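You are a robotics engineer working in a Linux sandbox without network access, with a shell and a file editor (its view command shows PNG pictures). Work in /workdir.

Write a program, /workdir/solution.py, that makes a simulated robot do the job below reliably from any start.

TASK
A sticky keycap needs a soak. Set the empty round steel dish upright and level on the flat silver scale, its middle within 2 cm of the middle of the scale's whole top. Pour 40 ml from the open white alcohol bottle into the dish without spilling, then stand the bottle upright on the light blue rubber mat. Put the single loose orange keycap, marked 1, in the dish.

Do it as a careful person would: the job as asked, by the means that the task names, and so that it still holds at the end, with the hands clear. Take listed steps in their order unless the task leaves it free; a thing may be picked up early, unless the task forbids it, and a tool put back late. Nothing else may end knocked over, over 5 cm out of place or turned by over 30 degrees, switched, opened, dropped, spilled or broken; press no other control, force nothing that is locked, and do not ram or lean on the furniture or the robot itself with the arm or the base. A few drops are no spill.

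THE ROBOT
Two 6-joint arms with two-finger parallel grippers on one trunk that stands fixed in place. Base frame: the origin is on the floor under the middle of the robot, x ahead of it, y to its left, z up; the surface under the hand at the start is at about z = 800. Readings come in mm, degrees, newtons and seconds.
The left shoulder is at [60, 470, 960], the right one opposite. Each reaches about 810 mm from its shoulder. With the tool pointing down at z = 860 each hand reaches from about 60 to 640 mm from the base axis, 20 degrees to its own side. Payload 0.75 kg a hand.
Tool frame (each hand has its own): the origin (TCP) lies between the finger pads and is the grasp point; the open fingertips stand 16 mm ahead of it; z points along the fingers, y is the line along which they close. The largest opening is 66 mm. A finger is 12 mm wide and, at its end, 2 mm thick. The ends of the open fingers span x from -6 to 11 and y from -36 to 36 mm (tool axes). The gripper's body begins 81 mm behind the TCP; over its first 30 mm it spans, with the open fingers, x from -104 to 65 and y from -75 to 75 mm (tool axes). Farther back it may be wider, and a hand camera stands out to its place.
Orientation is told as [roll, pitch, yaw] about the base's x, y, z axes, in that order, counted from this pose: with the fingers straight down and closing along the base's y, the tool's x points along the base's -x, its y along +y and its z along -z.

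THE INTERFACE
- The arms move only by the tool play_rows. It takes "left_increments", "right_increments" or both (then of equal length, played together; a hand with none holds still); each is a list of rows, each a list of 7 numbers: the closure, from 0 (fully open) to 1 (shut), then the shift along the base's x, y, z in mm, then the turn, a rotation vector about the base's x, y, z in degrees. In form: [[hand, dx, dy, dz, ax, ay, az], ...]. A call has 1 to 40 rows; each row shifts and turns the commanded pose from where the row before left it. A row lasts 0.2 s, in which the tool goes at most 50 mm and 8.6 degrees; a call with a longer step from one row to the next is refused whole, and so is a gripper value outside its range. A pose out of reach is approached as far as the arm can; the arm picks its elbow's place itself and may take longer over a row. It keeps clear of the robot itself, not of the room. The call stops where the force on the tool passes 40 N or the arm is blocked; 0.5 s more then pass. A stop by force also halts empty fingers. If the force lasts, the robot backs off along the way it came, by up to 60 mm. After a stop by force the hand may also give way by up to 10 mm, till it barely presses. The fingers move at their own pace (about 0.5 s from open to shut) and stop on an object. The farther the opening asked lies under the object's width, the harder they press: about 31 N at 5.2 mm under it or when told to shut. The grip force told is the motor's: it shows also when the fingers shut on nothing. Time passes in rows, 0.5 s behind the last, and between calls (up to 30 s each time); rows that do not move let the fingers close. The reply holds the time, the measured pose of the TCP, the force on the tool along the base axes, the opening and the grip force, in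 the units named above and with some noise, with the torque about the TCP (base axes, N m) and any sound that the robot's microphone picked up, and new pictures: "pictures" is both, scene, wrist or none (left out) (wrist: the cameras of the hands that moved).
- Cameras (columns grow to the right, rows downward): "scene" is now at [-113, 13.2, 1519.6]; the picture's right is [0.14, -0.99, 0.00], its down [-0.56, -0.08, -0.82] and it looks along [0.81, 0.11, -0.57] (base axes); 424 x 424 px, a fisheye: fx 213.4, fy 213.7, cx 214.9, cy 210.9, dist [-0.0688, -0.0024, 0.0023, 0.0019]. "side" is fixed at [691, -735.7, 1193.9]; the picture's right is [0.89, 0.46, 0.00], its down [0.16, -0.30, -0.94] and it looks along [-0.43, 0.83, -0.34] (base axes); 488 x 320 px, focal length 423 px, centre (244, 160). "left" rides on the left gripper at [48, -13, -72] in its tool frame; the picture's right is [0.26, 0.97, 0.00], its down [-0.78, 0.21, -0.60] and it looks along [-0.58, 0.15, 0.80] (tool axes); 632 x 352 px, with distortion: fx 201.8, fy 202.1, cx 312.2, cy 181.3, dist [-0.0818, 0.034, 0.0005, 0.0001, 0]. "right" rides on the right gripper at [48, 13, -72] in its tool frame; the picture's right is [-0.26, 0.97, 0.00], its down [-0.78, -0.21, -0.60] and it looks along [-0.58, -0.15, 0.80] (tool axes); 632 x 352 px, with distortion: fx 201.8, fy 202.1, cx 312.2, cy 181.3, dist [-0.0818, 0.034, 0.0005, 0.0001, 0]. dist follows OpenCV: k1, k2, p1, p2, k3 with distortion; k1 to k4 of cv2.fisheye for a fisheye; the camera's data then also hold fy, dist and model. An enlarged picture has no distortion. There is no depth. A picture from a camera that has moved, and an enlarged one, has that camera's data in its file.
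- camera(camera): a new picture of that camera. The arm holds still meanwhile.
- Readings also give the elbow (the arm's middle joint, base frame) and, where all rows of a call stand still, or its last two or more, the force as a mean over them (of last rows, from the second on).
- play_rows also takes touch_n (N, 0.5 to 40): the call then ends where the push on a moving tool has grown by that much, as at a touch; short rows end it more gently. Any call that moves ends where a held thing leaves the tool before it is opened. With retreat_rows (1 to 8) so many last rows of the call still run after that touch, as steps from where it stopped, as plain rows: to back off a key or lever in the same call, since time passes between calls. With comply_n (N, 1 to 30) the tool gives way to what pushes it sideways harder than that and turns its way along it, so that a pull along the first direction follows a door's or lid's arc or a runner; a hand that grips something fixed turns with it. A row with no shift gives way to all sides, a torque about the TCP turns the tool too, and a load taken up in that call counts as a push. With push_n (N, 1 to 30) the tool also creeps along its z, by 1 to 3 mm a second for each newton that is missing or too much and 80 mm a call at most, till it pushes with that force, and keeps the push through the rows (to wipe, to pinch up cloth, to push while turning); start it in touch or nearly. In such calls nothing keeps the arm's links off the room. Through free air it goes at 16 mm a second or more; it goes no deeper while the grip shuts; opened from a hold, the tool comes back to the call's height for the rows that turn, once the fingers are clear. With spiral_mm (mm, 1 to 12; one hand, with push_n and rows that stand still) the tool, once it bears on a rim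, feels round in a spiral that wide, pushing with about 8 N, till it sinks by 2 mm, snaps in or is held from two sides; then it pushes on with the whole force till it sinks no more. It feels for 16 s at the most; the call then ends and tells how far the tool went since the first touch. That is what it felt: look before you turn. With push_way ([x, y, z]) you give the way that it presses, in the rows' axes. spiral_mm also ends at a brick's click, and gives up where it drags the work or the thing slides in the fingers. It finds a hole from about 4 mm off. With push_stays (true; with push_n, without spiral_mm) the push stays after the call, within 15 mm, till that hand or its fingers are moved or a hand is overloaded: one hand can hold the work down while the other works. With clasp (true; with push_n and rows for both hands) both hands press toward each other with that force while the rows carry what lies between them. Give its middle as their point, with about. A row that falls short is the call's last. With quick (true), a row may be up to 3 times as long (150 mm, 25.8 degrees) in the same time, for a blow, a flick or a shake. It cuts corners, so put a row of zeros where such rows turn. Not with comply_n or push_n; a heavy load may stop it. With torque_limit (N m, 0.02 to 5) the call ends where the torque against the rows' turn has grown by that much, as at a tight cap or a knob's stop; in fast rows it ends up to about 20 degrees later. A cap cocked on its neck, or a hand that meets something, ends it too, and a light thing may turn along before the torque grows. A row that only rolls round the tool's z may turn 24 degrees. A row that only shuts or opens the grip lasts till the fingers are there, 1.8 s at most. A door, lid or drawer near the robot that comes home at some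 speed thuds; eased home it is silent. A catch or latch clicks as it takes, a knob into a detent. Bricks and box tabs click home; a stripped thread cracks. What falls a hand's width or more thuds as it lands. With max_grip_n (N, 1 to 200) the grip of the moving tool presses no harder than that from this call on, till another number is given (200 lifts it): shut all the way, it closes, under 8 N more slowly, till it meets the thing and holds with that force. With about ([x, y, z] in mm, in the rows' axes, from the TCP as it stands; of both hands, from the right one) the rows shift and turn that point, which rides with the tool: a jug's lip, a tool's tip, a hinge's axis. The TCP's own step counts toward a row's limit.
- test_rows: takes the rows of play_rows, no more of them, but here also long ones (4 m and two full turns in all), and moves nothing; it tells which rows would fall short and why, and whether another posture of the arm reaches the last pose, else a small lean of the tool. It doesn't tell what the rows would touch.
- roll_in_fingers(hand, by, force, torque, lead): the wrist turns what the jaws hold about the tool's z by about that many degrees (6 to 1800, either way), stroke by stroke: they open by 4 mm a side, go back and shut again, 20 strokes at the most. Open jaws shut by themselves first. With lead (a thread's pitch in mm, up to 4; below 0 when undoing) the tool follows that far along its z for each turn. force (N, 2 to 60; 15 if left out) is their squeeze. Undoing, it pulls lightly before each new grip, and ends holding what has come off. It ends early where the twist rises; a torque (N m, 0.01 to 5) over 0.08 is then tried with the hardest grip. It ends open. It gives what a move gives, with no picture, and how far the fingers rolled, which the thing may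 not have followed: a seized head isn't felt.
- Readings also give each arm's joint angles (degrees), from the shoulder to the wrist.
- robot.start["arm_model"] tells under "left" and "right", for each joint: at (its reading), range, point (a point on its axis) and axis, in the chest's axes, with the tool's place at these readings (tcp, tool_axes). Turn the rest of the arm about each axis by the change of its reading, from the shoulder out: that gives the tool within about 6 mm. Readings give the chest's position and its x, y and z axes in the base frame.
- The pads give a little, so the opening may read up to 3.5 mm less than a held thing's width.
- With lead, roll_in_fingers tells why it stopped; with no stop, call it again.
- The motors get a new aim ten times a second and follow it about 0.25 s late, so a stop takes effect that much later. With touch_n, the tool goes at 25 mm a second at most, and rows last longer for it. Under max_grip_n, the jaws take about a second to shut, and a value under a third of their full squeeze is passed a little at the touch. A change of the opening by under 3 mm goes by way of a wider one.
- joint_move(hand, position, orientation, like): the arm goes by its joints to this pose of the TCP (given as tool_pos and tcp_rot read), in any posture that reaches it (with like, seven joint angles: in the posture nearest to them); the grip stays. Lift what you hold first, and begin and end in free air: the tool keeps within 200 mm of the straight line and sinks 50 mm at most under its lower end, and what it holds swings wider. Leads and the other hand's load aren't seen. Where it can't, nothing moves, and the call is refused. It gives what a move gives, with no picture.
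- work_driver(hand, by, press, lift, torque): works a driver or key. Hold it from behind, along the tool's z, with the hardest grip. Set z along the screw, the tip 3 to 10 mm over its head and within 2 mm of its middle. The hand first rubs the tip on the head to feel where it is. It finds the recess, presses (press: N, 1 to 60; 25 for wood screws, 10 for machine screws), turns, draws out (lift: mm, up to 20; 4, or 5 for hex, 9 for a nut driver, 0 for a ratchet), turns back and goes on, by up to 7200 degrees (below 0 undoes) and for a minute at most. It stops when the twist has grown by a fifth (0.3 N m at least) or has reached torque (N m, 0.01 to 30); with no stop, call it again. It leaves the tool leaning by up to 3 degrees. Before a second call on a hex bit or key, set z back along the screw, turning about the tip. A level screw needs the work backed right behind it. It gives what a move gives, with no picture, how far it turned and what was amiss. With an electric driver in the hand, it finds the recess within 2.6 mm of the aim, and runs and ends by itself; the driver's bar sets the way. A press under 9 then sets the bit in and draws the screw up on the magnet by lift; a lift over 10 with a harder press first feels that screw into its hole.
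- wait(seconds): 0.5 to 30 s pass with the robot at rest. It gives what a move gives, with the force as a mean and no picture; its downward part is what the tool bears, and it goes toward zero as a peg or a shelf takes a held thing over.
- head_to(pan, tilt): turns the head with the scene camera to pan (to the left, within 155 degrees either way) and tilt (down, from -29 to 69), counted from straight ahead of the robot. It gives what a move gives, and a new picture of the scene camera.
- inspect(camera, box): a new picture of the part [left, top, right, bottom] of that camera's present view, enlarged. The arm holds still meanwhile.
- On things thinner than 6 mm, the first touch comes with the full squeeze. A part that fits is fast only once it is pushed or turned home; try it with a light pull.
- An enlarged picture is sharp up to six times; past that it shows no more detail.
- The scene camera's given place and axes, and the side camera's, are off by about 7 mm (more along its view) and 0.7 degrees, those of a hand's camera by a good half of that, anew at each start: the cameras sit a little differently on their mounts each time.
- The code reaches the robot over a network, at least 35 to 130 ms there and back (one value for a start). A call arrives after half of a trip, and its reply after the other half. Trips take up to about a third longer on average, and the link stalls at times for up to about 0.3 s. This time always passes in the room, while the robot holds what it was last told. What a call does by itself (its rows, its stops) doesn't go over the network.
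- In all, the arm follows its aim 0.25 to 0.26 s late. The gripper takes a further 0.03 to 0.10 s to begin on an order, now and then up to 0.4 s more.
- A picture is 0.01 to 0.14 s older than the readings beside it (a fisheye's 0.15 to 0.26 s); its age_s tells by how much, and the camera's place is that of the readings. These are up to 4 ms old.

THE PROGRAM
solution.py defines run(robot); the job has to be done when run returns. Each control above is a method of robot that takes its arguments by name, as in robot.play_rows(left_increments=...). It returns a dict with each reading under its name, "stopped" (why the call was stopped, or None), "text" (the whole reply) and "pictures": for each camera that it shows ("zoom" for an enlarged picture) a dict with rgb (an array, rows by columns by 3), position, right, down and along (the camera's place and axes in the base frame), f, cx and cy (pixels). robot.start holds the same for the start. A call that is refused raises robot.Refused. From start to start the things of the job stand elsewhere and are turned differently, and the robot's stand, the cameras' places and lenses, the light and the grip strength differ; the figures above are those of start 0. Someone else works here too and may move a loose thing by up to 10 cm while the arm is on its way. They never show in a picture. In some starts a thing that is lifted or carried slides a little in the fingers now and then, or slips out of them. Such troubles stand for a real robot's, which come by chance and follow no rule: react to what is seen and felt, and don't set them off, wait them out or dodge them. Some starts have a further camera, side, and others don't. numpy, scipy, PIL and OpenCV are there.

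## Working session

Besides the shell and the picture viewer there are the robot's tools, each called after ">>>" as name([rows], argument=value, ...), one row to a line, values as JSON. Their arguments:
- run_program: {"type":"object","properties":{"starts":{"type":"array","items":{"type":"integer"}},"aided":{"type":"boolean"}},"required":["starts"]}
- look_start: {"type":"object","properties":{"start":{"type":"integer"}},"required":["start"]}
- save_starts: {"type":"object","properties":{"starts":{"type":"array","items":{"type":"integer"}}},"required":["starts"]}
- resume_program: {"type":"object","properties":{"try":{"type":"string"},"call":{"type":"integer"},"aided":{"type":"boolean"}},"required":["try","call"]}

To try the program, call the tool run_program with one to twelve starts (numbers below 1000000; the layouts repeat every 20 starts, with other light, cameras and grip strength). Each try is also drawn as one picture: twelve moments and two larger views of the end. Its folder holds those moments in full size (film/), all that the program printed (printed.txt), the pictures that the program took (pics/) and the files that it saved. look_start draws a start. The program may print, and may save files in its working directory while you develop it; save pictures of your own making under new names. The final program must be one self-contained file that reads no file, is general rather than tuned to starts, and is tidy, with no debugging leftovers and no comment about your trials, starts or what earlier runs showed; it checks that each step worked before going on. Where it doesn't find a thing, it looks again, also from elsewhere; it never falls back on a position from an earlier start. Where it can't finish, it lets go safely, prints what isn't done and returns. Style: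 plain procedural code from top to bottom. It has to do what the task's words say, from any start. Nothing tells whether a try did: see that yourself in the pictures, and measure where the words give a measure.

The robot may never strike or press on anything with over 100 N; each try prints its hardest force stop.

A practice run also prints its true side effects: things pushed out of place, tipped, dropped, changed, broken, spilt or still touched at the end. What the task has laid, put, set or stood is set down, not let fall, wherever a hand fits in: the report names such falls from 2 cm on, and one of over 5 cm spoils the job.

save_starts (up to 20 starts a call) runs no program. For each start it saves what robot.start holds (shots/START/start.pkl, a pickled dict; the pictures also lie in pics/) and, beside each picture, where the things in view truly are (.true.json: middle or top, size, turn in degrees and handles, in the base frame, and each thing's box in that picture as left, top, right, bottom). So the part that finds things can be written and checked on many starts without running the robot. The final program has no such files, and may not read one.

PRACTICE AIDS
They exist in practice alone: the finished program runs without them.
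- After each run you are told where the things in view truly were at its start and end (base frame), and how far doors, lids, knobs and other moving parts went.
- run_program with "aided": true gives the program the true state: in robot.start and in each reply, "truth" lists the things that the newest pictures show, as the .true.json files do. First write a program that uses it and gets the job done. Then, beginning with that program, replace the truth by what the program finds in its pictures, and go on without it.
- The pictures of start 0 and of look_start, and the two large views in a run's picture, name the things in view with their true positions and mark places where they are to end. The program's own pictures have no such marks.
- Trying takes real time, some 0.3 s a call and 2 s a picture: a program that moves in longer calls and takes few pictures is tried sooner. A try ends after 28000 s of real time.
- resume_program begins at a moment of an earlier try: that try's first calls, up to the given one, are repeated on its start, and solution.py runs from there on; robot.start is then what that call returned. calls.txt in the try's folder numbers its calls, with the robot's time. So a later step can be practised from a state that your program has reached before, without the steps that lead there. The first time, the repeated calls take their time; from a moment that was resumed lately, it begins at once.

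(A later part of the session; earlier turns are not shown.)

```bash
cd /workdir && cat src/d_job.py
```

```text
def post_watcher(bot, hand, place, target):
    """Holds the empty hand above a place, with its camera toward the target."""
    set_fingers(bot, hand, FULL_OPENING)
    swing(bot, hand, pose_of(at(place, BENCH + 110), aim(bearing(target - place), 26)))


def search(bot, find, name):
    """What find tells of a thing on the scale or the bench. If the head doesn't see it, the hands look."""
    for post in [None, *itertools.product(SIDE, [(300, 340), (440, 300), (360, 120)])]:
        views = bot.views
        if post is not None:
            hand, (x, y) = post
            place = np.array([x, y * SIDE[hand], BENCH + 220])
            set_fingers(bot, hand, FULL_OPENING)
            swing(bot, hand, pose_of(place, aim(azimuth_of(hand, place), 0)))
            views = [look(bot, hand)]
            park(bot, hand)
        for floor, box in [(SCALE_TOP, around(bot.scale, 170)), (BENCH, MAP_BOX)]:
            found = find(views, floor, box)
            if found is not None and (floor == SCALE_TOP) == on_scale(bot.scale, found):
                LOG("search", name, found, post, DEBUG.get(name))  #DBG
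                return found
    raise RuntimeError(f"the {name} was not found")


def check_scale(bot, views):
    """Takes up the scale's present place, where the views show it well."""
    scale = find_scale(views)
    scale = None if scale is None else fit_scale(views, scale, False)[0]
    LOG("check scale", None if scale is None else scale - bot.scale)  #DBG
    if scale is not None:
        bot.scale = scale


def check_dish(bot, view):
    seen = find_dish([view], SCALE_TOP, around(bot.dish, 150))
    LOG("check dish", None if seen is None else seen - bot.dish, DEBUG["dish"])  #DBG
    if seen is not None and apart(seen, bot.dish) > 10:
        raise RuntimeError("the dish has been moved")


def weigh(bot, watcher=None):
    """The grams on the scale's display, as the head sees it, or else a hand that watches already or is brought."""
    place = scale_points(bot.scale, [DISPLAY_AT, 0])
    for eye in ["head", watcher or "head", "head", watcher or "left"]:
        if eye == "head":
            view = head_view(bot, place, 16)
        elif watcher:
            view = close_look(bot, eye, place, 45)
        else:
            post_watcher(bot, eye, place + [30, 130, 0], place)
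            view = close_look(bot, eye, place, 45)
            park(bot, eye)
        grams = read_display(view, bot.scale)
        SAVE("display", view=view, scale=bot.scale, grams=grams, fits=DEBUG["fits"], eye=eye)  #DBG
        if grams is not None and grams > (bot.tare or 0) - 3:
            return grams
    raise RuntimeError("the scale's display could not be read")


# ---------------------------------------------------------------- taking and setting down

def other(hand):
    return "left" if hand == "right" else "right"


def azimuth_of(hand, place):
    return bearing(place[:2] - shoulder(hand)[:2])


def standing(foot, azimuth):
    """The pose of an upright thing, its x being the way that the fingers point."""
    return pose_of(foot, turn(UP * azimuth))


def approach(name, grasp):
    return [backed(grasp, distance) for distance in GRIPS[name].stages]


def take(bot, hand, name, thing, grasp, find):
    """Brings the hand to a thing in stages, with a look at each, and grips it."""
    arm, grip, stage = bot.arms[hand], GRIPS[name], 0
    set_fingers(bot, hand, grip.wide)
    swing(bot, hand, backed(grasp, grip.stages[0]))
    arm.grip = grip
    for _ in range(9):
        seen = find(look(bot, hand), thing)
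        LOG("take", name, stage, thing, seen, DEBUG.get("last"))  #DBG
        if seen is None or apart(seen, thing) > 12:
            raise RuntimeError(f"the {name} was not where it had been seen")
        grasp, thing = moved(grasp, (seen - thing)[:3]), seen
        miss = step_between(true_pose(bot, hand), backed(grasp, grip.stages[stage]))
        stage += np.linalg.norm(miss[:3]) < 2.5 + grip.stages[stage] / 8
        if stage == len(grip.stages):
            set_fingers(bot, hand, 0, max_grip_n=grip.squeeze)
            if not grip.least < opening(bot, hand) < grip.most:
                raise RuntimeError(f"the fingers missed the {name}")
            arm.home = standing(thing[:3], bearing(grasp[:3, 2]))
            arm.load = np.linalg.inv(grasp) @ arm.home
            return
        go(bot, hand, backed(grasp, grip.stages[stage]), STEADY, 1.5 + grip.stages[stage] / 15)
    raise RuntimeError(f"the hand could not be brought to the {name}")


def holding(bot, hand, pose):
    """The tool's pose that gives the held thing this pose."""
    return pose @ np.linalg.inv(bot.arms[hand].load)


def held_pose(bot, hand):
    return true_pose(bot, hand) @ bot.arms[hand].load


def check_bottle(bot, hand):
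    """Measures anew how the bottle sits in the fingers."""
    arm, view = bot.arms[hand], hand_view(bot, hand)
    pose, quality = fit_bottle([view], arm.load, [26, 1, 36, 20, 0])
    LOG("in hand", np.linalg.inv(pose)[:3, 3], bearing(pose[[2, 0], 2] * [-1, 1]), quality, "true", TRUTH(bot, "alcohol bottle"))  #DBG
    SAVE("inhand", view=view, pose=pose, quality=quality, truth=bot.truth)  #DBG
    before, arm.load = arm.load, pose if quality > 0.4 else arm.load
    if opening(bot, hand) < arm.grip.least or np.linalg.norm((arm.load - before)[:3, 3]) > 13:
        raise RuntimeError("the bottle has slid in the fingers")


def hand_points(pose):
    """Points on the fingers, opened for the keycap, and a little ahead of the gripper's body."""
    depth, x, y, side = lattice([0, 4, 8, 14, 20, 30, 45, 60], [-1, 0, 1], [0, 1], [-1, 1]).T
    fingers = np.c_[FINGER_MIDDLE + x * (6 + 0.25 * depth), side * (GRIPS["keycap"].wide / 2 + y * (2 + 0.42 * depth)),
                    FINGER_END - depth]
    body = lattice(np.linspace(-104, 65, 9), np.linspace(-75, 75, 7), [-68])
    return np.vstack([fingers, body]) @ pose[:3, :3].T + pose[:3, 3]


def carry_path(bot, start, goal, foot, gap):
    """The tool's stages from above start to above goal: low, but over dish and bottle where they are in the way.

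    Foot is the place of the held thing's foot in the tool's frame.
    """
    stages, heights = [start] + line(start, goal, 40), []
    for pose in stages:
        points = np.vstack([hand_points(pose), pose[:3] @ foot])
        near = [np.linalg.norm((points - thing)[:, :2], axis=1) < 70 for thing in (bot.bottle, bot.dish)]
        ground = np.select(near, [MAT_TOP + BOTTLE_HEIGHT + 10, SCALE_TOP + DISH_HEIGHT + 15], SCALE_TOP)
        heights.append(pose[2, 3] + (ground - points[:, 2]).max() + gap)
    return [pose_of(at(pose[:3, 3], max(heights[max(0, i - 1):i + 2])), pose[:3, :3]) for i, pose in enumerate(stages)]


def carry(bot, hand, goal):
    """Carries the held thing to above a goal, with a look at each stage. Should it slip, it has not far to fall."""
    arm = bot.arms[hand]
    path = carry_path(bot, true_pose(bot, hand), holding(bot, hand, goal), arm.load[:, 3], arm.grip.gap)
    for stage in [pose @ arm.load for pose in path]:
        for _ in range(3):
            go(bot, hand, holding(bot, hand, stage))
            look(bot, hand)
            if arm.grip is GRIPS["bottle"]:
                check_bottle(bot, hand)
            LOG("carry", stage[:3, 3], "off", step_between(stage, held_pose(bot, hand)), "true", TRUTH(bot, {20: "rinsing dish"}.get(arm.grip.gap, "alcohol bottle" if arm.grip.least > 30 else "number keycap")))  #DBG
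            if held_pose(bot, hand)[2, 3] > stage[2, 3] - 4:
                break


def set_down(bot, hand, pose):
    go(bot, hand, holding(bot, hand, moved(pose, UP * 10)), SLOW, 2)
    go(bot, hand, holding(bot, hand, moved(pose, -UP * 1.5)), SLOW)
    look(bot, hand); LOG("set down", held_pose(bot, hand)[:3, 3] - pose[:3, 3], "true", [TRUTH(bot, n) for n in ("rinsing dish", "alcohol bottle", "number keycap")])  #DBG


def release(bot, hand, width):
    """Opens the hand and draws it back along its fingers."""
    arm = bot.arms[hand]
    distance, arm.grip, arm.home = arm.grip.stages[0], None, None
    set_fingers(bot, hand, width)
    go(bot, hand, backed(true_pose(bot, hand), distance))


def clear_hands(bot):
    """Sets what a hand still holds down at its home, and parks both."""
    for hand, arm in bot.arms.items():
        if arm.home is not None and opening(bot, hand) > arm.grip.least:
            carry(bot, hand, arm.home)
            set_down(bot, hand, arm.home)
        if arm.grip is not None:
            release(bot, hand, arm.grip.wide)
        park(bot, hand)


# ---------------------------------------------------------------- the dish

def dish_grasp(hand, foot, veer):
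    """The tool's pose that pinches the dish's wall, so many degrees round from the arm's side."""
    azimuth = azimuth_of(hand, foot) + veer
    axes = aim(azimuth, DISH_FLARE, 90 * SIDE[hand])
    rim = foot + UP * DISH_HEIGHT - DISH_RADIUS * heading(azimuth)
    return pose_of(rim + axes @ [-FINGER_MIDDLE, 0, 4], axes)


def place_dish(bot):
    hand = "left" if bot.dish[1] > bot.scale[1] - 100 else "right"
    over = dish_grasp(hand, at(bot.scale, SCALE_TOP + GRIPS["dish"].gap), 0)

    def path(grasp):
        return approach("dish", grasp) + line(moved(grasp, UP * (over[2, 3] - grasp[2, 3])), over, 80)

    def find(view, place):
        seen = find_dish([view], place[2], around(place, 160))
        return find_dish([view], place[2], around(place, 48), 0.38) if seen is None else seen

    grasps = [dish_grasp(hand, bot.dish, veer) for veer in (0, 30, -30, 55, -55, 80, -80)]
    take(bot, hand, "dish", bot.dish, easiest(bot, hand, grasps, path), find)
    bot.dish, azimuth = NOWHERE, azimuth_of(hand, bot.scale)
    carry(bot, hand, standing(at(bot.scale, SCALE_TOP), azimuth))
    check_scale(bot, [head_view(bot, at(bot.scale, SCALE_TOP), 64)])
    set_down(bot, hand, standing(at(bot.scale, SCALE_TOP), azimuth))
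    release(bot, hand, 20)


# ---------------------------------------------------------------- the bottle

def tipped(dish, azimuth, way, tilt):
    """The bottle's pose, tipped toward way with its lip over the dish and its side clear of rim and scale."""
    tipping = turn(heading(way + 90) * tilt)
    lip = UP * BOTTLE_HEIGHT + NECK_RADIUS * heading(way)
    heights = np.arange(BOTTLE_HEIGHT)
    radii = np.interp(heights, *np.transpose(BOTTLE_PROFILE))
    side = (np.outer(heights, UP) + np.outer(radii, heading(way)) - lip) @ tipping.T
    ground = np.where(side @ heading(way) > -DISH_RADIUS, DISH_HEIGHT, 0)
    gap = np.interp(tilt, [45, 70], [25, 14])
    spout = dish + UP * ((ground - side[:, 2]).max() + gap) - 4 * heading(way)
    return pose_of(spout - tipping @ lip, tipping @ turn(UP * azimuth))


def take_bottle(bot, hand):
    foot, tool_on_bottle = bot.bottle, pose_of([8, 0, BOTTLE_WAIST], aim(0, 55))

    def find(view, place):
        pose, quality = fit_bottle([view], pose_of(place), [12, 12, 6, 0, 0])
        DEBUG.update(last=quality)  #DBG
        return pose[:3, 3] if quality > 0.4 else None

    azimuths = azimuth_of(hand, foot) - SIDE[hand] * np.array([35, 25, 15, 0])
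    grasp = easiest(bot, hand, [standing(foot, azimuth) @ tool_on_bottle for azimuth in azimuths],
                    lambda pose: approach("bottle", pose))
    take(bot, hand, "bottle", foot, grasp, find)
    bot.bottle = NOWHERE
    check_bottle(bot, hand)


def watch_bottle(bot, hand):
    """Corrects the reading of the arm that holds the bottle, by the other hand's and the head's view of it."""
    check_bottle(bot, hand)
    guess = held_pose(bot, hand)
    middle = guess[:3] @ [0, 0, 75, 1]
    views = [close_look(bot, other(hand), middle, 120), head_view(bot, middle, 32)]
    pose, quality = fit_bottle(views, guess, [22, 22, 16, 4, 4])
    LOG("watch", step_between(guess, pose), quality, "est", pose[:3] @ [0, 0, 64, 1] - at(bot.dish, 0), np.degrees(np.arccos(pose[2, 2])), "true", TRUTH(bot, "alcohol bottle"), (TRUTH(bot, "rinsing dish") or [0])[0])  #DBG
    SAVE("watch", head=views[1], view=views[0], pose=pose, guess=guess, quality=quality, truth=bot.truth, dish=bot.dish)  #DBG
    if quality < 0.28:
        raise RuntimeError("the held bottle was not seen")
    correct(bot, hand, holding(bot, hand, pose))
    return views[0]


def roll(bot, hand, way, angle):
    """Tips the bottle toward way by so many degrees, with the wrist's last joint alone."""
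    axis = true_pose(bot, hand)[:3, 2]
    step = axis * angle / (axis @ heading(way + 90))
    play(bot, hand, [np.r_[0, 0, 0, step / 2]] * 2)
    if hasattr(bot.arms[hand], "cmd"): bot.arms[hand].cmd[:3, :3] = turn(step) @ bot.arms[hand].cmd[:3, :3]  #DBG


def meter(bot, hand, way):
    """Tips the flowing bottle a little further whenever the flow has eased, till the scale has gained enough."""
    readings, rolled = [weigh(bot, other(hand))], 0
    while rolled < 15:
        missing = bot.tare + GRAMS_TO_POUR - np.mean(readings[-2:])
        if missing < 0:
            LOG("METER end", readings, bot.reply["time"])  #DBG
            return
        if len(readings) > 7 and readings[-1] - readings[-8] <= max(1, missing / 5):
            angle = np.clip(0.55 * missing / GRAMS_A_DEGREE, 0.2, 1.5)
            LOG("METER", readings, angle, bot.reply["time"])  #DBG
            roll(bot, hand, way, angle)
            readings, rolled = readings[-1:], rolled + angle
        else:
            time.sleep(0.3)
        readings.append(weigh(bot, other(hand)))
    raise RuntimeError("too little flowed")


def pour(bot, hand):
    """Tips the bottle over the dish till it flows, meters the flow, and rights the bottle."""
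    inward, radial = -SIDE[hand], azimuth_of(hand, bot.dish)

    def poses(choice):
        azimuth, way = choice
        upright = standing(bot.dish + UP * 24 - 90 * heading(way), azimuth)
        return [upright] + [tipped(bot.dish, azimuth, way, tilt) for tilt in (50, 70, 90)]

    choices = [radial + inward * np.array([veer, veer + aside]) for aside in (50, 58) for veer in (30, 22, 38)]
    choice = easiest(bot, hand, choices, lambda choice: [holding(bot, hand, pose) for pose in poses(choice)])
    way, (upright, half_tipped) = choice[1], poses(choice)[:2]
    post_watcher(bot, other(hand), bot.dish + 190 * heading(way - 65 * inward), bot.dish)
    carry(bot, hand, upright)
    watch_bottle(bot, hand)
    go(bot, hand, holding(bot, hand, upright))
    check_dish(bot, head_view(bot, bot.dish, 50))
    arm, before = bot.arms[hand], weigh(bot, other(hand))
    when_upright = arm.offset, arm.twist
    try:
        for tilt in [45, 55, *range(60, 100, 3)]:
            go(bot, hand, holding(bot, hand, tipped(bot.dish, *choice, tilt)))
            check_dish(bot, watch_bottle(bot, hand))
            if tilt >= bot.flow_tilt or weigh(bot, other(hand)) > before + 1:
                bot.flow_tilt = tilt
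                break
        meter(bot, hand, way)
    finally:
        roll(bot, hand, way, -6)
        go(bot, hand, holding(bot, hand, half_tipped))
        arm.offset, arm.twist = when_upright
        go(bot, hand, holding(bot, hand, upright))
    LOG("POURED", weigh(bot) - bot.tare)  #DBG


def stand_bottle(bot, hand, mat):
    """Stands the held bottle on a bare part of the mat that the arm reaches well."""
    points, room = mat
    spots = points[np.argsort(np.linalg.norm(points - shoulder(hand), axis=1) / 25 - np.minimum(room, 48))[:3000:25]]
    choices = [standing(spot, azimuth_of(hand, spot) - SIDE[hand] * veer) for spot in spots for veer in (30, 15)]
    now = true_pose(bot, hand)
    goal = bot.arms[hand].home = easiest(bot, hand, choices, lambda pose: line(now, holding(bot, hand, pose), 150))
    LOG("spot", goal[:3, 3], room[np.argmin(np.linalg.norm(points - goal[:3, 3], axis=1))])  #DBG
    post_watcher(bot, other(hand), at(bot.scale, BENCH) + [60, -190 * SIDE[hand], 0], goal[:3, 3])
    carry(bot, hand, goal)
    watch_bottle(bot, hand)
    go(bot, hand, holding(bot, hand, moved(goal, UP * 20)), SLOW, 4)
    watch_bottle(bot, hand)
    set_down(bot, hand, goal)
    release(bot, hand, FULL_OPENING)


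# ---------------------------------------------------------------- the keycap

def is_free(bot, hand, path):
    """Whether the hand keeps off the bench, the scale, the dish and the bottle along these poses, with ease."""
    points = np.vstack([hand_points(pose) for pose in path])
    from_dish, from_bottle = (np.linalg.norm((points - foot)[:, :2], axis=1) for foot in (bot.dish, bot.bottle))
    wall = SCALE_TOP + np.interp(from_dish, [DISH_RADIUS - 10, DISH_RADIUS - 2], [0, DISH_HEIGHT + 2])
    ground = np.select([from_bottle < BOTTLE_RADIUS + 12, from_dish < DISH_RADIUS + 5, on_scale(bot.scale, points)],
                       [MAT_TOP + BOTTLE_HEIGHT + 10, wall, SCALE_TOP], BENCH)
    return (points[:, 2] > ground - 1).all() and joint_room(hand, path) > 5


def pinch(keycap, azimuth, lean):
    """The tool's pose whose fingertips close on the keycap's widest part, just clear of the ground."""
    axes = aim(azimuth, lean)
    pose = pose_of(keycap_pose(keycap)[:3, 3] - axes @ [FINGER_MIDDLE + 1, 0, FINGER_END - 4], axes)
    lowest = min(pose[2] @ [FINGER_MIDDLE + 1 + x, 0, FINGER_END, 1] for x in (-5, 5))
    return moved(pose, UP * max(0, keycap[2] + 1.5 - lowest))


def keycap_moves(bot, hand, keycap):
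    """The tool's ways from a grasp to a goal: at best upright in the dish, else on the bench to try anew.

    The hand turns the keycap by 80 degrees at most, so one that lies upside down is first laid on its side.
    """
    radial = azimuth_of(hand, keycap)
    square = radial + (keycap[3] - radial + 45) % 90 - 45
    grasps = [pinch(keycap, square + skew + quarter, lean) for skew in (0, 22, -22, 45)
              for quarter in np.roll([0, 90, -90, 180], -bot.keycap_misses) for lean in (30, 15, 0, -20, -35, 40, 48)]
    grasps = [grasp for grasp in grasps if is_free(bot, hand, approach("keycap", grasp))]
    sunk, aside = bot.dish + UP * (DISH_FLOOR + 12), at(shoulder(hand), BENCH) + 370 * heading(-32 * SIDE[hand])
    goals = [(sunk, UPRIGHT, slack) for slack in (6, 21, 36 if bot.keycap_turns < 4 else 180)]
    goals += [(aside, ON_ITS_SIDE, 3), (aside, keycap[4], 3)]
    for (place, tilt, slack), veer, grasp in itertools.product(goals, (0, 30, -30, 45, -45, 90, -90), grasps):
        in_hand, radial = np.linalg.inv(grasp) @ keycap_pose(keycap), azimuth_of(hand, place)
        for lean in sorted(range(-35, 50, 5), key=lambda lean: abs(lean - 30)):
            axes = aim(radial + veer, lean)
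            top = axes @ in_hand[:3, 2]
            if abs(bearing([top[2], np.hypot(top[0], top[1])]) - tilt) > slack:
                continue
            if tilt == ON_ITS_SIDE and top @ heading(radial) < 0.6:
                continue
            goal = resting(place + 14 * at(axes[:, 2], 0), axes @ in_hand[:3, :3]) @ np.linalg.inv(in_hand)
            if is_free(bot, hand, [goal]):
                path = [grasp, *carry_path(bot, grasp, goal, in_hand[:, 3], GRIPS["keycap"].gap), goal]
                if joint_room(hand, path) > 5:
                    LOG("plan", place, tilt, "grasp", bearing(-grasp[:3, 0]), np.degrees(np.arcsin(-grasp[2, 0])), "goal", bearing(-goal[:3, 0]), np.degrees(np.arcsin(-goal[2, 0])), np.array([p[2, 3] for p in path]).round(), len(grasps))  #DBG
                    yield path


def move_keycap(bot, keycap):
    """Looks closely at how the keycap lies, and makes the best move with it that is in reach."""
    hand = min(SIDE, key=lambda hand: apart(shoulder(hand), keycap))
    radial = azimuth_of(hand, keycap)
    post = easiest(bot, hand, [backed(pose_of(keycap[:3], aim(radial + veer, lean)), 200)
                               for lean in (30, 20, 42, 10) for veer in (0, 40, -40)], lambda pose: [pose])
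    set_fingers(bot, hand, FULL_OPENING)
    swing(bot, hand, post)
    view = close_look(bot, hand, keycap[:3], 45)
    SAVE("key", view=view, truth=bot.truth, views=bot.views, rough=keycap)  #DBG
    fits = [fit_keycap(eye, keycap[:3]) for eye in (view, best_view(bot.views, keycap[:3]))]
    keycap, miss = min(fits, key=lambda fit: fit[1])
    LOG("keycap", fits, "true", TRUTH(bot, "number keycap"))  #DBG
    if miss > 1.5:
        raise RuntimeError("the keycap was not where it had been seen")
    for grasp, *path in itertools.islice(keycap_moves(bot, hand, keycap), 40):
        if in_reach(bot, hand, approach("keycap", grasp) + path):
            break
    else:
        raise RuntimeError("the keycap lies out of reach")

    def find(view, place):
        seen, miss = fit_keycap(view, place[:3], [place[4]])
        DEBUG.update(last=miss)  #DBG
        return seen if miss < 1.5 else None

    bot.keycap_misses += 1
    take(bot, hand, "keycap", keycap, grasp, find)
    bot.keycap_misses, goal = 0, path[-1] @ bot.arms[hand].load
    DROP(bot, hand, goal)  #DBG
    carry(bot, hand, goal)
    check_dish(bot, head_view(bot, bot.dish, 50))
    go(bot, hand, holding(bot, hand, moved(goal, UP * 24)), SLOW, 2.5)
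    look(bot, hand)
    set_down(bot, hand, goal)
    release(bot, hand, GRIPS["keycap"].wide)
    bot.keycap_turns += 1


# ---------------------------------------------------------------- the job

def next_step(bot):
    """Looks over the bench and does the first thing that is left to do. Tells whether all is done."""
    bot.left_to_do = STEPS
    check_scale(bot, bot.views)
    bot.dish = search(bot, find_dish, "dish")
    if apart(bot.dish, bot.scale) > 12:
        place_dish(bot)
        return False

    bot.left_to_do = STEPS[1:]
    if not bot.poured:
        grams = weigh(bot)
        bot.tare = grams if bot.tare is None else bot.tare
        bot.poured = grams > bot.tare + GRAMS_TO_POUR - 2.5
    bot.left_to_do = STEPS[2:] if bot.poured else STEPS[1:]
    bot.bottle, mat = search(bot, find_bottle, "bottle"), mat_room(bot.views)
    if mat is None:
        raise RuntimeError("the mat was not found")
    if not bot.poured or not on_mat(mat, bot.bottle, BOTTLE_RADIUS - 5):
        hand = "left" if bot.bottle[1] > bot.scale[1] else "right"
        take_bottle(bot, hand)
        if not bot.poured:
            pour(bot, hand)
        stand_bottle(bot, hand, mat)
        return False

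    bot.left_to_do = STEPS[3:]
    if not keycap_in_dish(bot.views, bot.dish):
        keycap = search(bot, find_keycap, "keycap")
        keycap[2] = MAT_TOP if on_mat(mat, keycap, 0) else keycap[2]
        move_keycap(bot, keycap)
        return False
    LOG("GRAMS", weigh(bot) - bot.tare, bot.reply["time"])  #DBG
    return True


def run(robot):
    arms = {hand: SimpleNamespace(offset=np.zeros(3), twist=np.eye(4), mount=np.zeros(3), slack=np.zeros(6),
                                  closure=0.0, grip=None, load=None, home=None) for hand in SIDE}
    bot = SimpleNamespace(robot=robot, reply=robot.start, arms=arms, head_error=np.zeros(6), scale=None, dish=NOWHERE,
                          bottle=NOWHERE, tare=None, poured=False, flow_tilt=np.inf, keycap_misses=0, keycap_turns=0,
                          left_to_do=STEPS)
    troubles = []
    for _ in range(16):
        try:
            if bot.scale is None:
                survey(bot)
            else:
                clear_hands(bot)
                bot.views = bench_views(bot)
                SAVE("views", views=bot.views)  #DBG
            if next_step(bot):
                print("All is done.")
                return
        except (RuntimeError, robot.Refused) as trouble:
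            print("Trouble:", trouble)
            LOG("TROUBLE", trouble)  #DBG
            troubles.append(str(trouble))
            if troubles.count(str(trouble)) > 4:
                break
    with contextlib.suppress(RuntimeError, robot.Refused):
        clear_hands(bot)
    print("Not done:", "; ".join(bot.left_to_do))
```

```bash
cd /workdir && cat src/b_find.py
```

```text
# ---------------------------------------------------------------- finding the things

def scale_points(scale, local):
    """Points given on the scale's top (x away from its display, y to the left) in the base frame."""
    local = np.asarray(local, float)
    return at(scale, SCALE_TOP) + local[..., :1] * heading(scale[2]) + local[..., 1:2] * heading(scale[2] + 90)


def on_scale(scale, points):
    local = (points[..., :3] - at(scale, 0)) @ turn(UP * scale[2])
    return np.all(np.abs(local[..., :2]) < np.array(SCALE_SIZE) / 2, axis=-1)


def find_scale(views):
    """The scale's middle and heading (x, y, angle): a bright slab with a dark display at one end."""
    step = 3.0
    rgb, points = from_above(views, SCALE_TOP, step=step)
    level = np.clip(brightness(rgb) - np.median(brightness(rgb[rgb.any(-1)])), 0, 0.6) / 0.6
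    level *= rgb.min(-1) > 0.68 * rgb.max(-1)
    x, y = np.mgrid[-50:51, -50:51] * step
    found = (0, None)
    for angle in range(0, 360, 5):
        along, across = np.tensordot([heading(angle)[:2], heading(angle + 90)[:2]], [x, y], 1)
        beyond = np.maximum(abs(along) - SCALE_SIZE[0] / 2, abs(across) - SCALE_SIZE[1] / 2)
        display = (abs(along - DISPLAY_AT) < DISPLAY_SIZE[0] / 2) & (abs(across) < DISPLAY_SIZE[1] / 2)
        slab, border = (beyond < 0) & (beyond > -15), (beyond > 0) & (beyond < 12)
        kernel = slab / slab.sum() - border / border.sum() - 0.15 * display / display.sum()
        _, score, _, (j, i) = cv2.minMaxLoc(correlate(level, kernel))
        if score > found[0]:
            found = (score, np.r_[points[i, j, :2], angle])
    return found[1] if found[0] > 0.4 else None


def fit_scale(views, scale, loose):
    """Refines the scale by its edges. With loose, its known size also tells the camera's error."""
    places, outward = [], []
    for axis, side in itertools.product((0, 1), (1, -1)):
        out = side * np.eye(2)[axis]
        for t in np.arange(-SCALE_SIZE[1 - axis] / 2 + 22, SCALE_SIZE[1 - axis] / 2 - 20, 4):
            places.append(out * SCALE_SIZE[axis] / 2 + t * np.eye(2)[1 - axis])
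            outward.append(out)
    places, outward = np.array(places), np.array(outward)
    values = np.r_[scale, np.zeros(6)]
    for reach in (14, 4, 2):
        offsets = np.arange(-reach, reach, 0.25)
        points = scale_points(values[:3], places[:, None] + outward[:, None] * offsets[:, None])
        grey = paint([shifted(view, values[3:]) for view in views], points).mean(-1)
        fall = -np.gradient(cv2.GaussianBlur(grey, (9, 1), 2), axis=1)
        edges = points[np.arange(len(places)), fall.argmax(1)]
        directions = (edges - views[0]["place"] - values[3:6]) @ turn(values[6:])

        def misses(v):
            seen = on_level(shifted(views[0], v[3:]), directions @ turn(v[6:]).T, SCALE_TOP)
            normals = scale_points(v[:3], outward) - at(v, SCALE_TOP)
            miss = ((seen - scale_points(v[:3], places)) * normals).sum(1)
            return np.r_[miss, v[3:] / ([1, 1, 7, 0.7, 0.7, 0.1] if loose else 1e-4)]

        fit = least_squares(misses, values, loss="cauchy", f_scale=reach / 6)
        values = fit.x
    good = np.mean(np.abs(fit.fun[:len(places)]) < 1) > 0.55
    return (values[:3], values[3:]) if good else (None, None)


def find_dish(views, floor, box=MAP_BOX, least=0.55):
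    """The middle of the foot of the dish, standing upright at this height, or None."""
    rgb, points = from_above(views, floor + DISH_HEIGHT, box, 1.0)
    field = edge_field(rgb, 1.0)
    y, x = np.mgrid[-40:41, -40:41]
    sectors = []
    for middle in range(0, 360, 60):
        band = np.exp(-(np.hypot(x, y) - DISH_RADIUS) ** 2 / 2) * (np.cos(np.arctan2(y, x) - np.radians(middle)) > 0.86)
        kernel = band * np.exp(2j * np.arctan2(y, x)) / band.sum()
        sectors.append(correlate(field.real, kernel.real) + correlate(field.imag, kernel.imag))
    colourless = (rgb.min(-1) > 0.6 * rgb.max(-1)).astype(np.float32)
    score = np.sort(sectors, axis=0)[1:4].mean(0) * cv2.blur(colourless, (45, 45))
    _, quality, _, (j, i) = cv2.minMaxLoc(score)
    rim = heading(np.arange(0, 360, 3))[:, 1::-1] * DISH_RADIUS
    tries = neighbours(np.zeros((1, 2)), 0.25, [8, 8])
    dj, di = tries[outline_score(field, tries[:, None] + rim + [j, i]).argmax()]
    DEBUG.update(dish=round(quality, 2), last=round(quality, 2))  #DBG
    return at(points[i, j] + [di, dj, 0], floor) if quality > least else None


def blueness(rgb):
    return (rgb[..., 2] - rgb[..., :2].mean(-1)) / (rgb.sum(-1) + 30)


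def bottle_scores(view, feet, axes, sigma):
    """Rates poses of the bottle by its outline, mouth, foot and blue ring."""
    field, blue = edge_field(view["rgb"], sigma), blur(blueness(view["rgb"]), sigma)
    heights = np.arange(BOTTLE_PROFILE[0][0], BOTTLE_PROFILE[-1][0], 3.0)
    radii = np.interp(heights, *np.transpose(BOTTLE_PROFILE))
    arc, circle = heading(np.linspace(-70, 70, 13)).T[:2], heading(np.arange(0, 360, 15)).T[:2]
    feet, axes = feet[:, None], axes[:, None]
    rise = ((view["place"] - feet) * axes).sum(-1)
    toward = view["place"] - feet - rise[..., None] * axes
    distance, toward = np.linalg.norm(toward, axis=-1), unit(toward)
    across = np.cross(axes, toward)

    def pixels(*values):
        height, radius, cos, sin = (np.asarray(value)[..., None] for value in values)
        return project(view, feet + height * axes + radius * (cos * toward + sin * across))

    cos = np.clip((radii + np.gradient(radii, heights) * (rise - heights)) / distance, -0.8, 0.8)
    sides = sum(outline_score(field, pixels(heights, radii, cos, s * np.sqrt(1 - cos ** 2))) for s in (1, -1))
    mouth = outline_score(field, pixels(BOTTLE_HEIGHT, NECK_RADIUS - 1, *circle))
    foot = outline_score(field, pixels(1.5, BOTTLE_RADIUS - 1, *arc))
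    ring, neck, slope = (sample(blue, pixels(RING_HEIGHT + rise, radius, *arc))
                         for rise, radius in [(0, RING_RADIUS), (7, NECK_RADIUS), (-7, RING_RADIUS + 3.5)])
    return 0.25 * sides + 0.1 * (mouth + foot) + 0.4 * np.tanh((ring - np.maximum(neck, slope)) / 0.1).mean(-1)


def fit_bottle(views, pose, spans):
    """The bottle's pose near a guess, and the fit's quality.

    Spans bound the search: three shifts of its ring, and its leans toward x and y, all in its own axes.
    """
    leads, ring = np.zeros((1, 5)), pose[:3] @ [0, 0, RING_HEIGHT, 1]
    stages = [(2, [99, 99, 99, 0, 0]), (2, [2, 2, 2, 99, 99]), (1, 1), (1, 1), (0.5, 0.5)]
    for step, limits in stages:
        tries = neighbours(leads, step, np.round(np.minimum(spans, limits) / step))
        axes = unit(np.c_[np.radians(tries[:, 3:]), np.ones(len(tries))]) @ pose[:3, :3].T
        feet = ring + tries[:, :3] @ pose[:3, :3].T - RING_HEIGHT * axes
        sigmas = [max(0.8, 0.5 * step * view["f"][0] / np.linalg.norm(ring - view["place"])) for view in views]
        scores = np.mean([bottle_scores(view, feet, axes, sigma) for view, sigma in zip(views, sigmas)], axis=0)
        leads = tries[np.argsort(-scores)[:16]]
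    return pose_of(feet[scores.argmax()], pose[:3, :3] @ turn([-leads[0, 4], leads[0, 3], 0])), scores.max()


def find_bottle(views, floor, box=MAP_BOX):
    """The foot of the upright bottle, or None. Thin blue lines are tried as its ring."""
    rgb, points = from_above(views, floor + RING_HEIGHT, box)
    lines = cv2.morphologyEx(blur(blueness(rgb), 0.8), cv2.MORPH_TOPHAT, np.ones((9, 9), np.uint8))
    y, x = np.mgrid[-24:25, -24:25] * MAP_STEP
    band = np.exp(-(np.hypot(x, y) - RING_RADIUS) ** 2 / 4)
    rings = correlate(lines, band / band.sum())
    fits = []
    for _ in range(5):
        _, _, _, (j, i) = cv2.minMaxLoc(rings)
        cv2.circle(rings, (j, i), 30, 0, -1)
        fits.append(fit_bottle([best_view(views, points[i, j])], pose_of(at(points[i, j], floor)), [6, 6, 0, 0, 0]))
    pose, quality = max(fits, key=lambda fit: fit[1])
    DEBUG.update(bottle=[round(float(f[1]), 2) for f in fits])  #DBG
    return pose[:3, 3] if quality > 0.45 else None


def orangeness(rgb):
    red, green, blue = np.moveaxis(rgb, -1, 0)
    return np.minimum(red - 1.15 * green, 2.5 * (green - blue)) / (red + 20)


def resting(place, axes):
    """The pose of the keycap's open side when it is turned so, with its lowest corner at this place's height."""
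    return pose_of(place - UP * (KEY_CORNERS @ axes[2]).min(), axes)


def keycap_pose(keycap):
    return resting(keycap[:3], turn(UP * keycap[3]) @ turn([0, keycap[4], 0]))


def fit_keycap(view, middle, tilts=KEY_TILTS):
    """The keycap near a guess, and by how many mm its outline misses that of the orange patch."""
    centre, mm = project(view, middle + UP * 5), np.linalg.norm(view["place"] - middle) / view["f"][0]
    half = int(24 / mm) + 4
    patch = cv2.resize(cv2.getRectSubPix(view["rgb"], (2 * half + 1,) * 2, tuple(centre)), (192, 192))
    count, labels, stats, _ = cv2.connectedComponentsWithStats(np.uint8(orangeness(blur(patch, 1)) > 0.06))
    if count < 2:
        return None, np.inf
    pixels = np.argwhere(labels == 1 + stats[1:, cv2.CC_STAT_AREA].argmax())[:, ::-1]
    ways = heading(np.arange(0, 360, 15))[:, :2].T
    extents = (((pixels - 95.5) * (2 * half + 1) / 192 + centre) @ ways).max(0)
    fits = []
    for tilt, angle in itertools.product(tilts, range(0, 360, 45)):
        def misses(v):
            pose = keycap_pose(np.array([v[0], v[1], middle[2], v[2], tilt]))
            outline = (project(view, KEY_CORNERS @ pose[:3, :3].T + pose[:3, 3]) @ ways).max(0)
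            return np.r_[(outline - extents) * mm + v[3], v[3]]

        if angle < 90 or tilt == ON_ITS_SIDE:
            fit = least_squares(misses, [middle[0], middle[1], angle, 0], x_scale=[1, 1, 6, 1], ftol=1e-3)
            fits.append((np.array([*fit.x[:2], middle[2], fit.x[2], tilt]), np.sqrt(np.mean(fit.fun ** 2))))
    DEBUG.update(keyfits=[round(float(min([f[1] for f in fits if f[0][4] == t], default=9)), 2) for t in (0, 105, 180)])  #DBG
    return min(fits, key=lambda fit: fit[1])


def find_keycap(views, floor, box=MAP_BOX):
    """The lone orange keycap (x, y, height of its ground, heading, tilt toward that heading), or None."""
    rgb, points = from_above(views, floor + 5, box)
    mask = cv2.morphologyEx(np.uint8(orangeness(blur(rgb, 0.8)) > 0.1), cv2.MORPH_CLOSE, np.ones((5, 5)))
    count, labels, stats, _ = cv2.connectedComponentsWithStats(mask)
    fits = []
    for label in range(1, count):
        if 90 < stats[label, cv2.CC_STAT_AREA] * MAP_STEP ** 2 < 900:
            middle = points[labels == label].mean(0)
            fits.append(fit_keycap(best_view(views, middle), at(middle, floor)))
    DEBUG.update(keycap=[round(float(f[1]), 2) for f in fits], last=([round(float(f[1]), 2) for f in fits], DEBUG.get("keyfits")))  #DBG
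    keycap, miss = min(fits, key=lambda fit: fit[1], default=(None, np.inf))
    return keycap if miss < 1.5 else None


def keycap_in_dish(views, dish):
    """Whether a reddish patch lies within the rim; the liquid dulls the keycap's orange."""
    rgb, points = from_above(views, dish[2] + DISH_HEIGHT, around(dish, DISH_RADIUS))
    red, green, _ = blur(rgb, 1.0)[np.linalg.norm((points - dish)[..., :2], axis=-1) < DISH_RADIUS - 2].T
    redness = (red - green) / (red + green + 20)
    LOG("redness", [int((redness > np.median(redness) + t).sum() * MAP_STEP ** 2) for t in (0.03, 0.06, 0.1)])  #DBG
    return (redness > np.median(redness) + 0.06).sum() * MAP_STEP ** 2 > 60


def mat_room(views):
    """Places on the light blue mat, and how much bare mat lies around each."""
    step = 2.0
    rgb, points = from_above(views, MAT_TOP, step=step)
    rgb = blur(rgb, 0.8)
    rgb = rgb / np.median(rgb[rgb.min(-1) > 5], axis=0)
    red, green, blue = np.moveaxis(rgb, -1, 0)
    mask = np.uint8((blue > 1.3 * red) & (green > 1.15 * red) & (blue > 1.05 * green) & (blue > 1.1))
    count, labels, stats, _ = cv2.connectedComponentsWithStats(mask)
    if count < 2 or stats[1:, cv2.CC_STAT_AREA].max() * step ** 2 < 15000:
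        return None
    mat = np.uint8(labels == 1 + stats[1:, cv2.CC_STAT_AREA].argmax())
    room = cv2.distanceTransform(cv2.morphologyEx(mat, cv2.MORPH_CLOSE, np.ones((3, 3))), cv2.DIST_L2, 5) * step
    DEBUG.update(mat=room)  #DBG
    return points[room > 0], room[room > 0]


def on_mat(mat, place, margin):
    outline = cv2.boxPoints(cv2.minAreaRect(np.float32(mat[0][:, :2])))
    return cv2.pointPolygonTest(outline, (float(place[0]), float(place[1])), True) > margin


def digit_cell(view, scale, middle, size):
    """The darkness of the display around the place of one digit."""
    x, y = np.meshgrid(np.arange(21, -22, -1) * size / 2, np.arange(17, -18, -1) * size / 2, indexing="ij")
    return -blur(brightness(paint([view], scale_points(scale, np.dstack([x + DIGITS_AT, y + middle])))), 1.0)


def read_display(view, scale):
    """The grams that the loaded scale shows in two or three digits, or None."""
    ink = np.float32([[" .+#".index(mark) for mark in row] for row in DIGIT_SHAPES])
    shapes = [cv2.resize(ink[:, 9 * digit:9 * digit + 8], (24, 33)) for digit in range(10)]
    for size, middles in [(0.9, [20.5, 9.6, -1.3]), (1, [16.3, 4.3])]:
        cells = [digit_cell(view, scale, middle, size) for middle in middles]
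        fits = np.array([[cv2.matchTemplate(cell, shape, cv2.TM_CCOEFF_NORMED).max() for shape in shapes]
                         for cell in cells])
        DEBUG.update(fits=np.sort(fits, axis=1)[:, -2:])  #DBG
        if fits.max(1).min() > 0.8:
            return int("".join(map(str, fits.argmax(1))))
    return None
```

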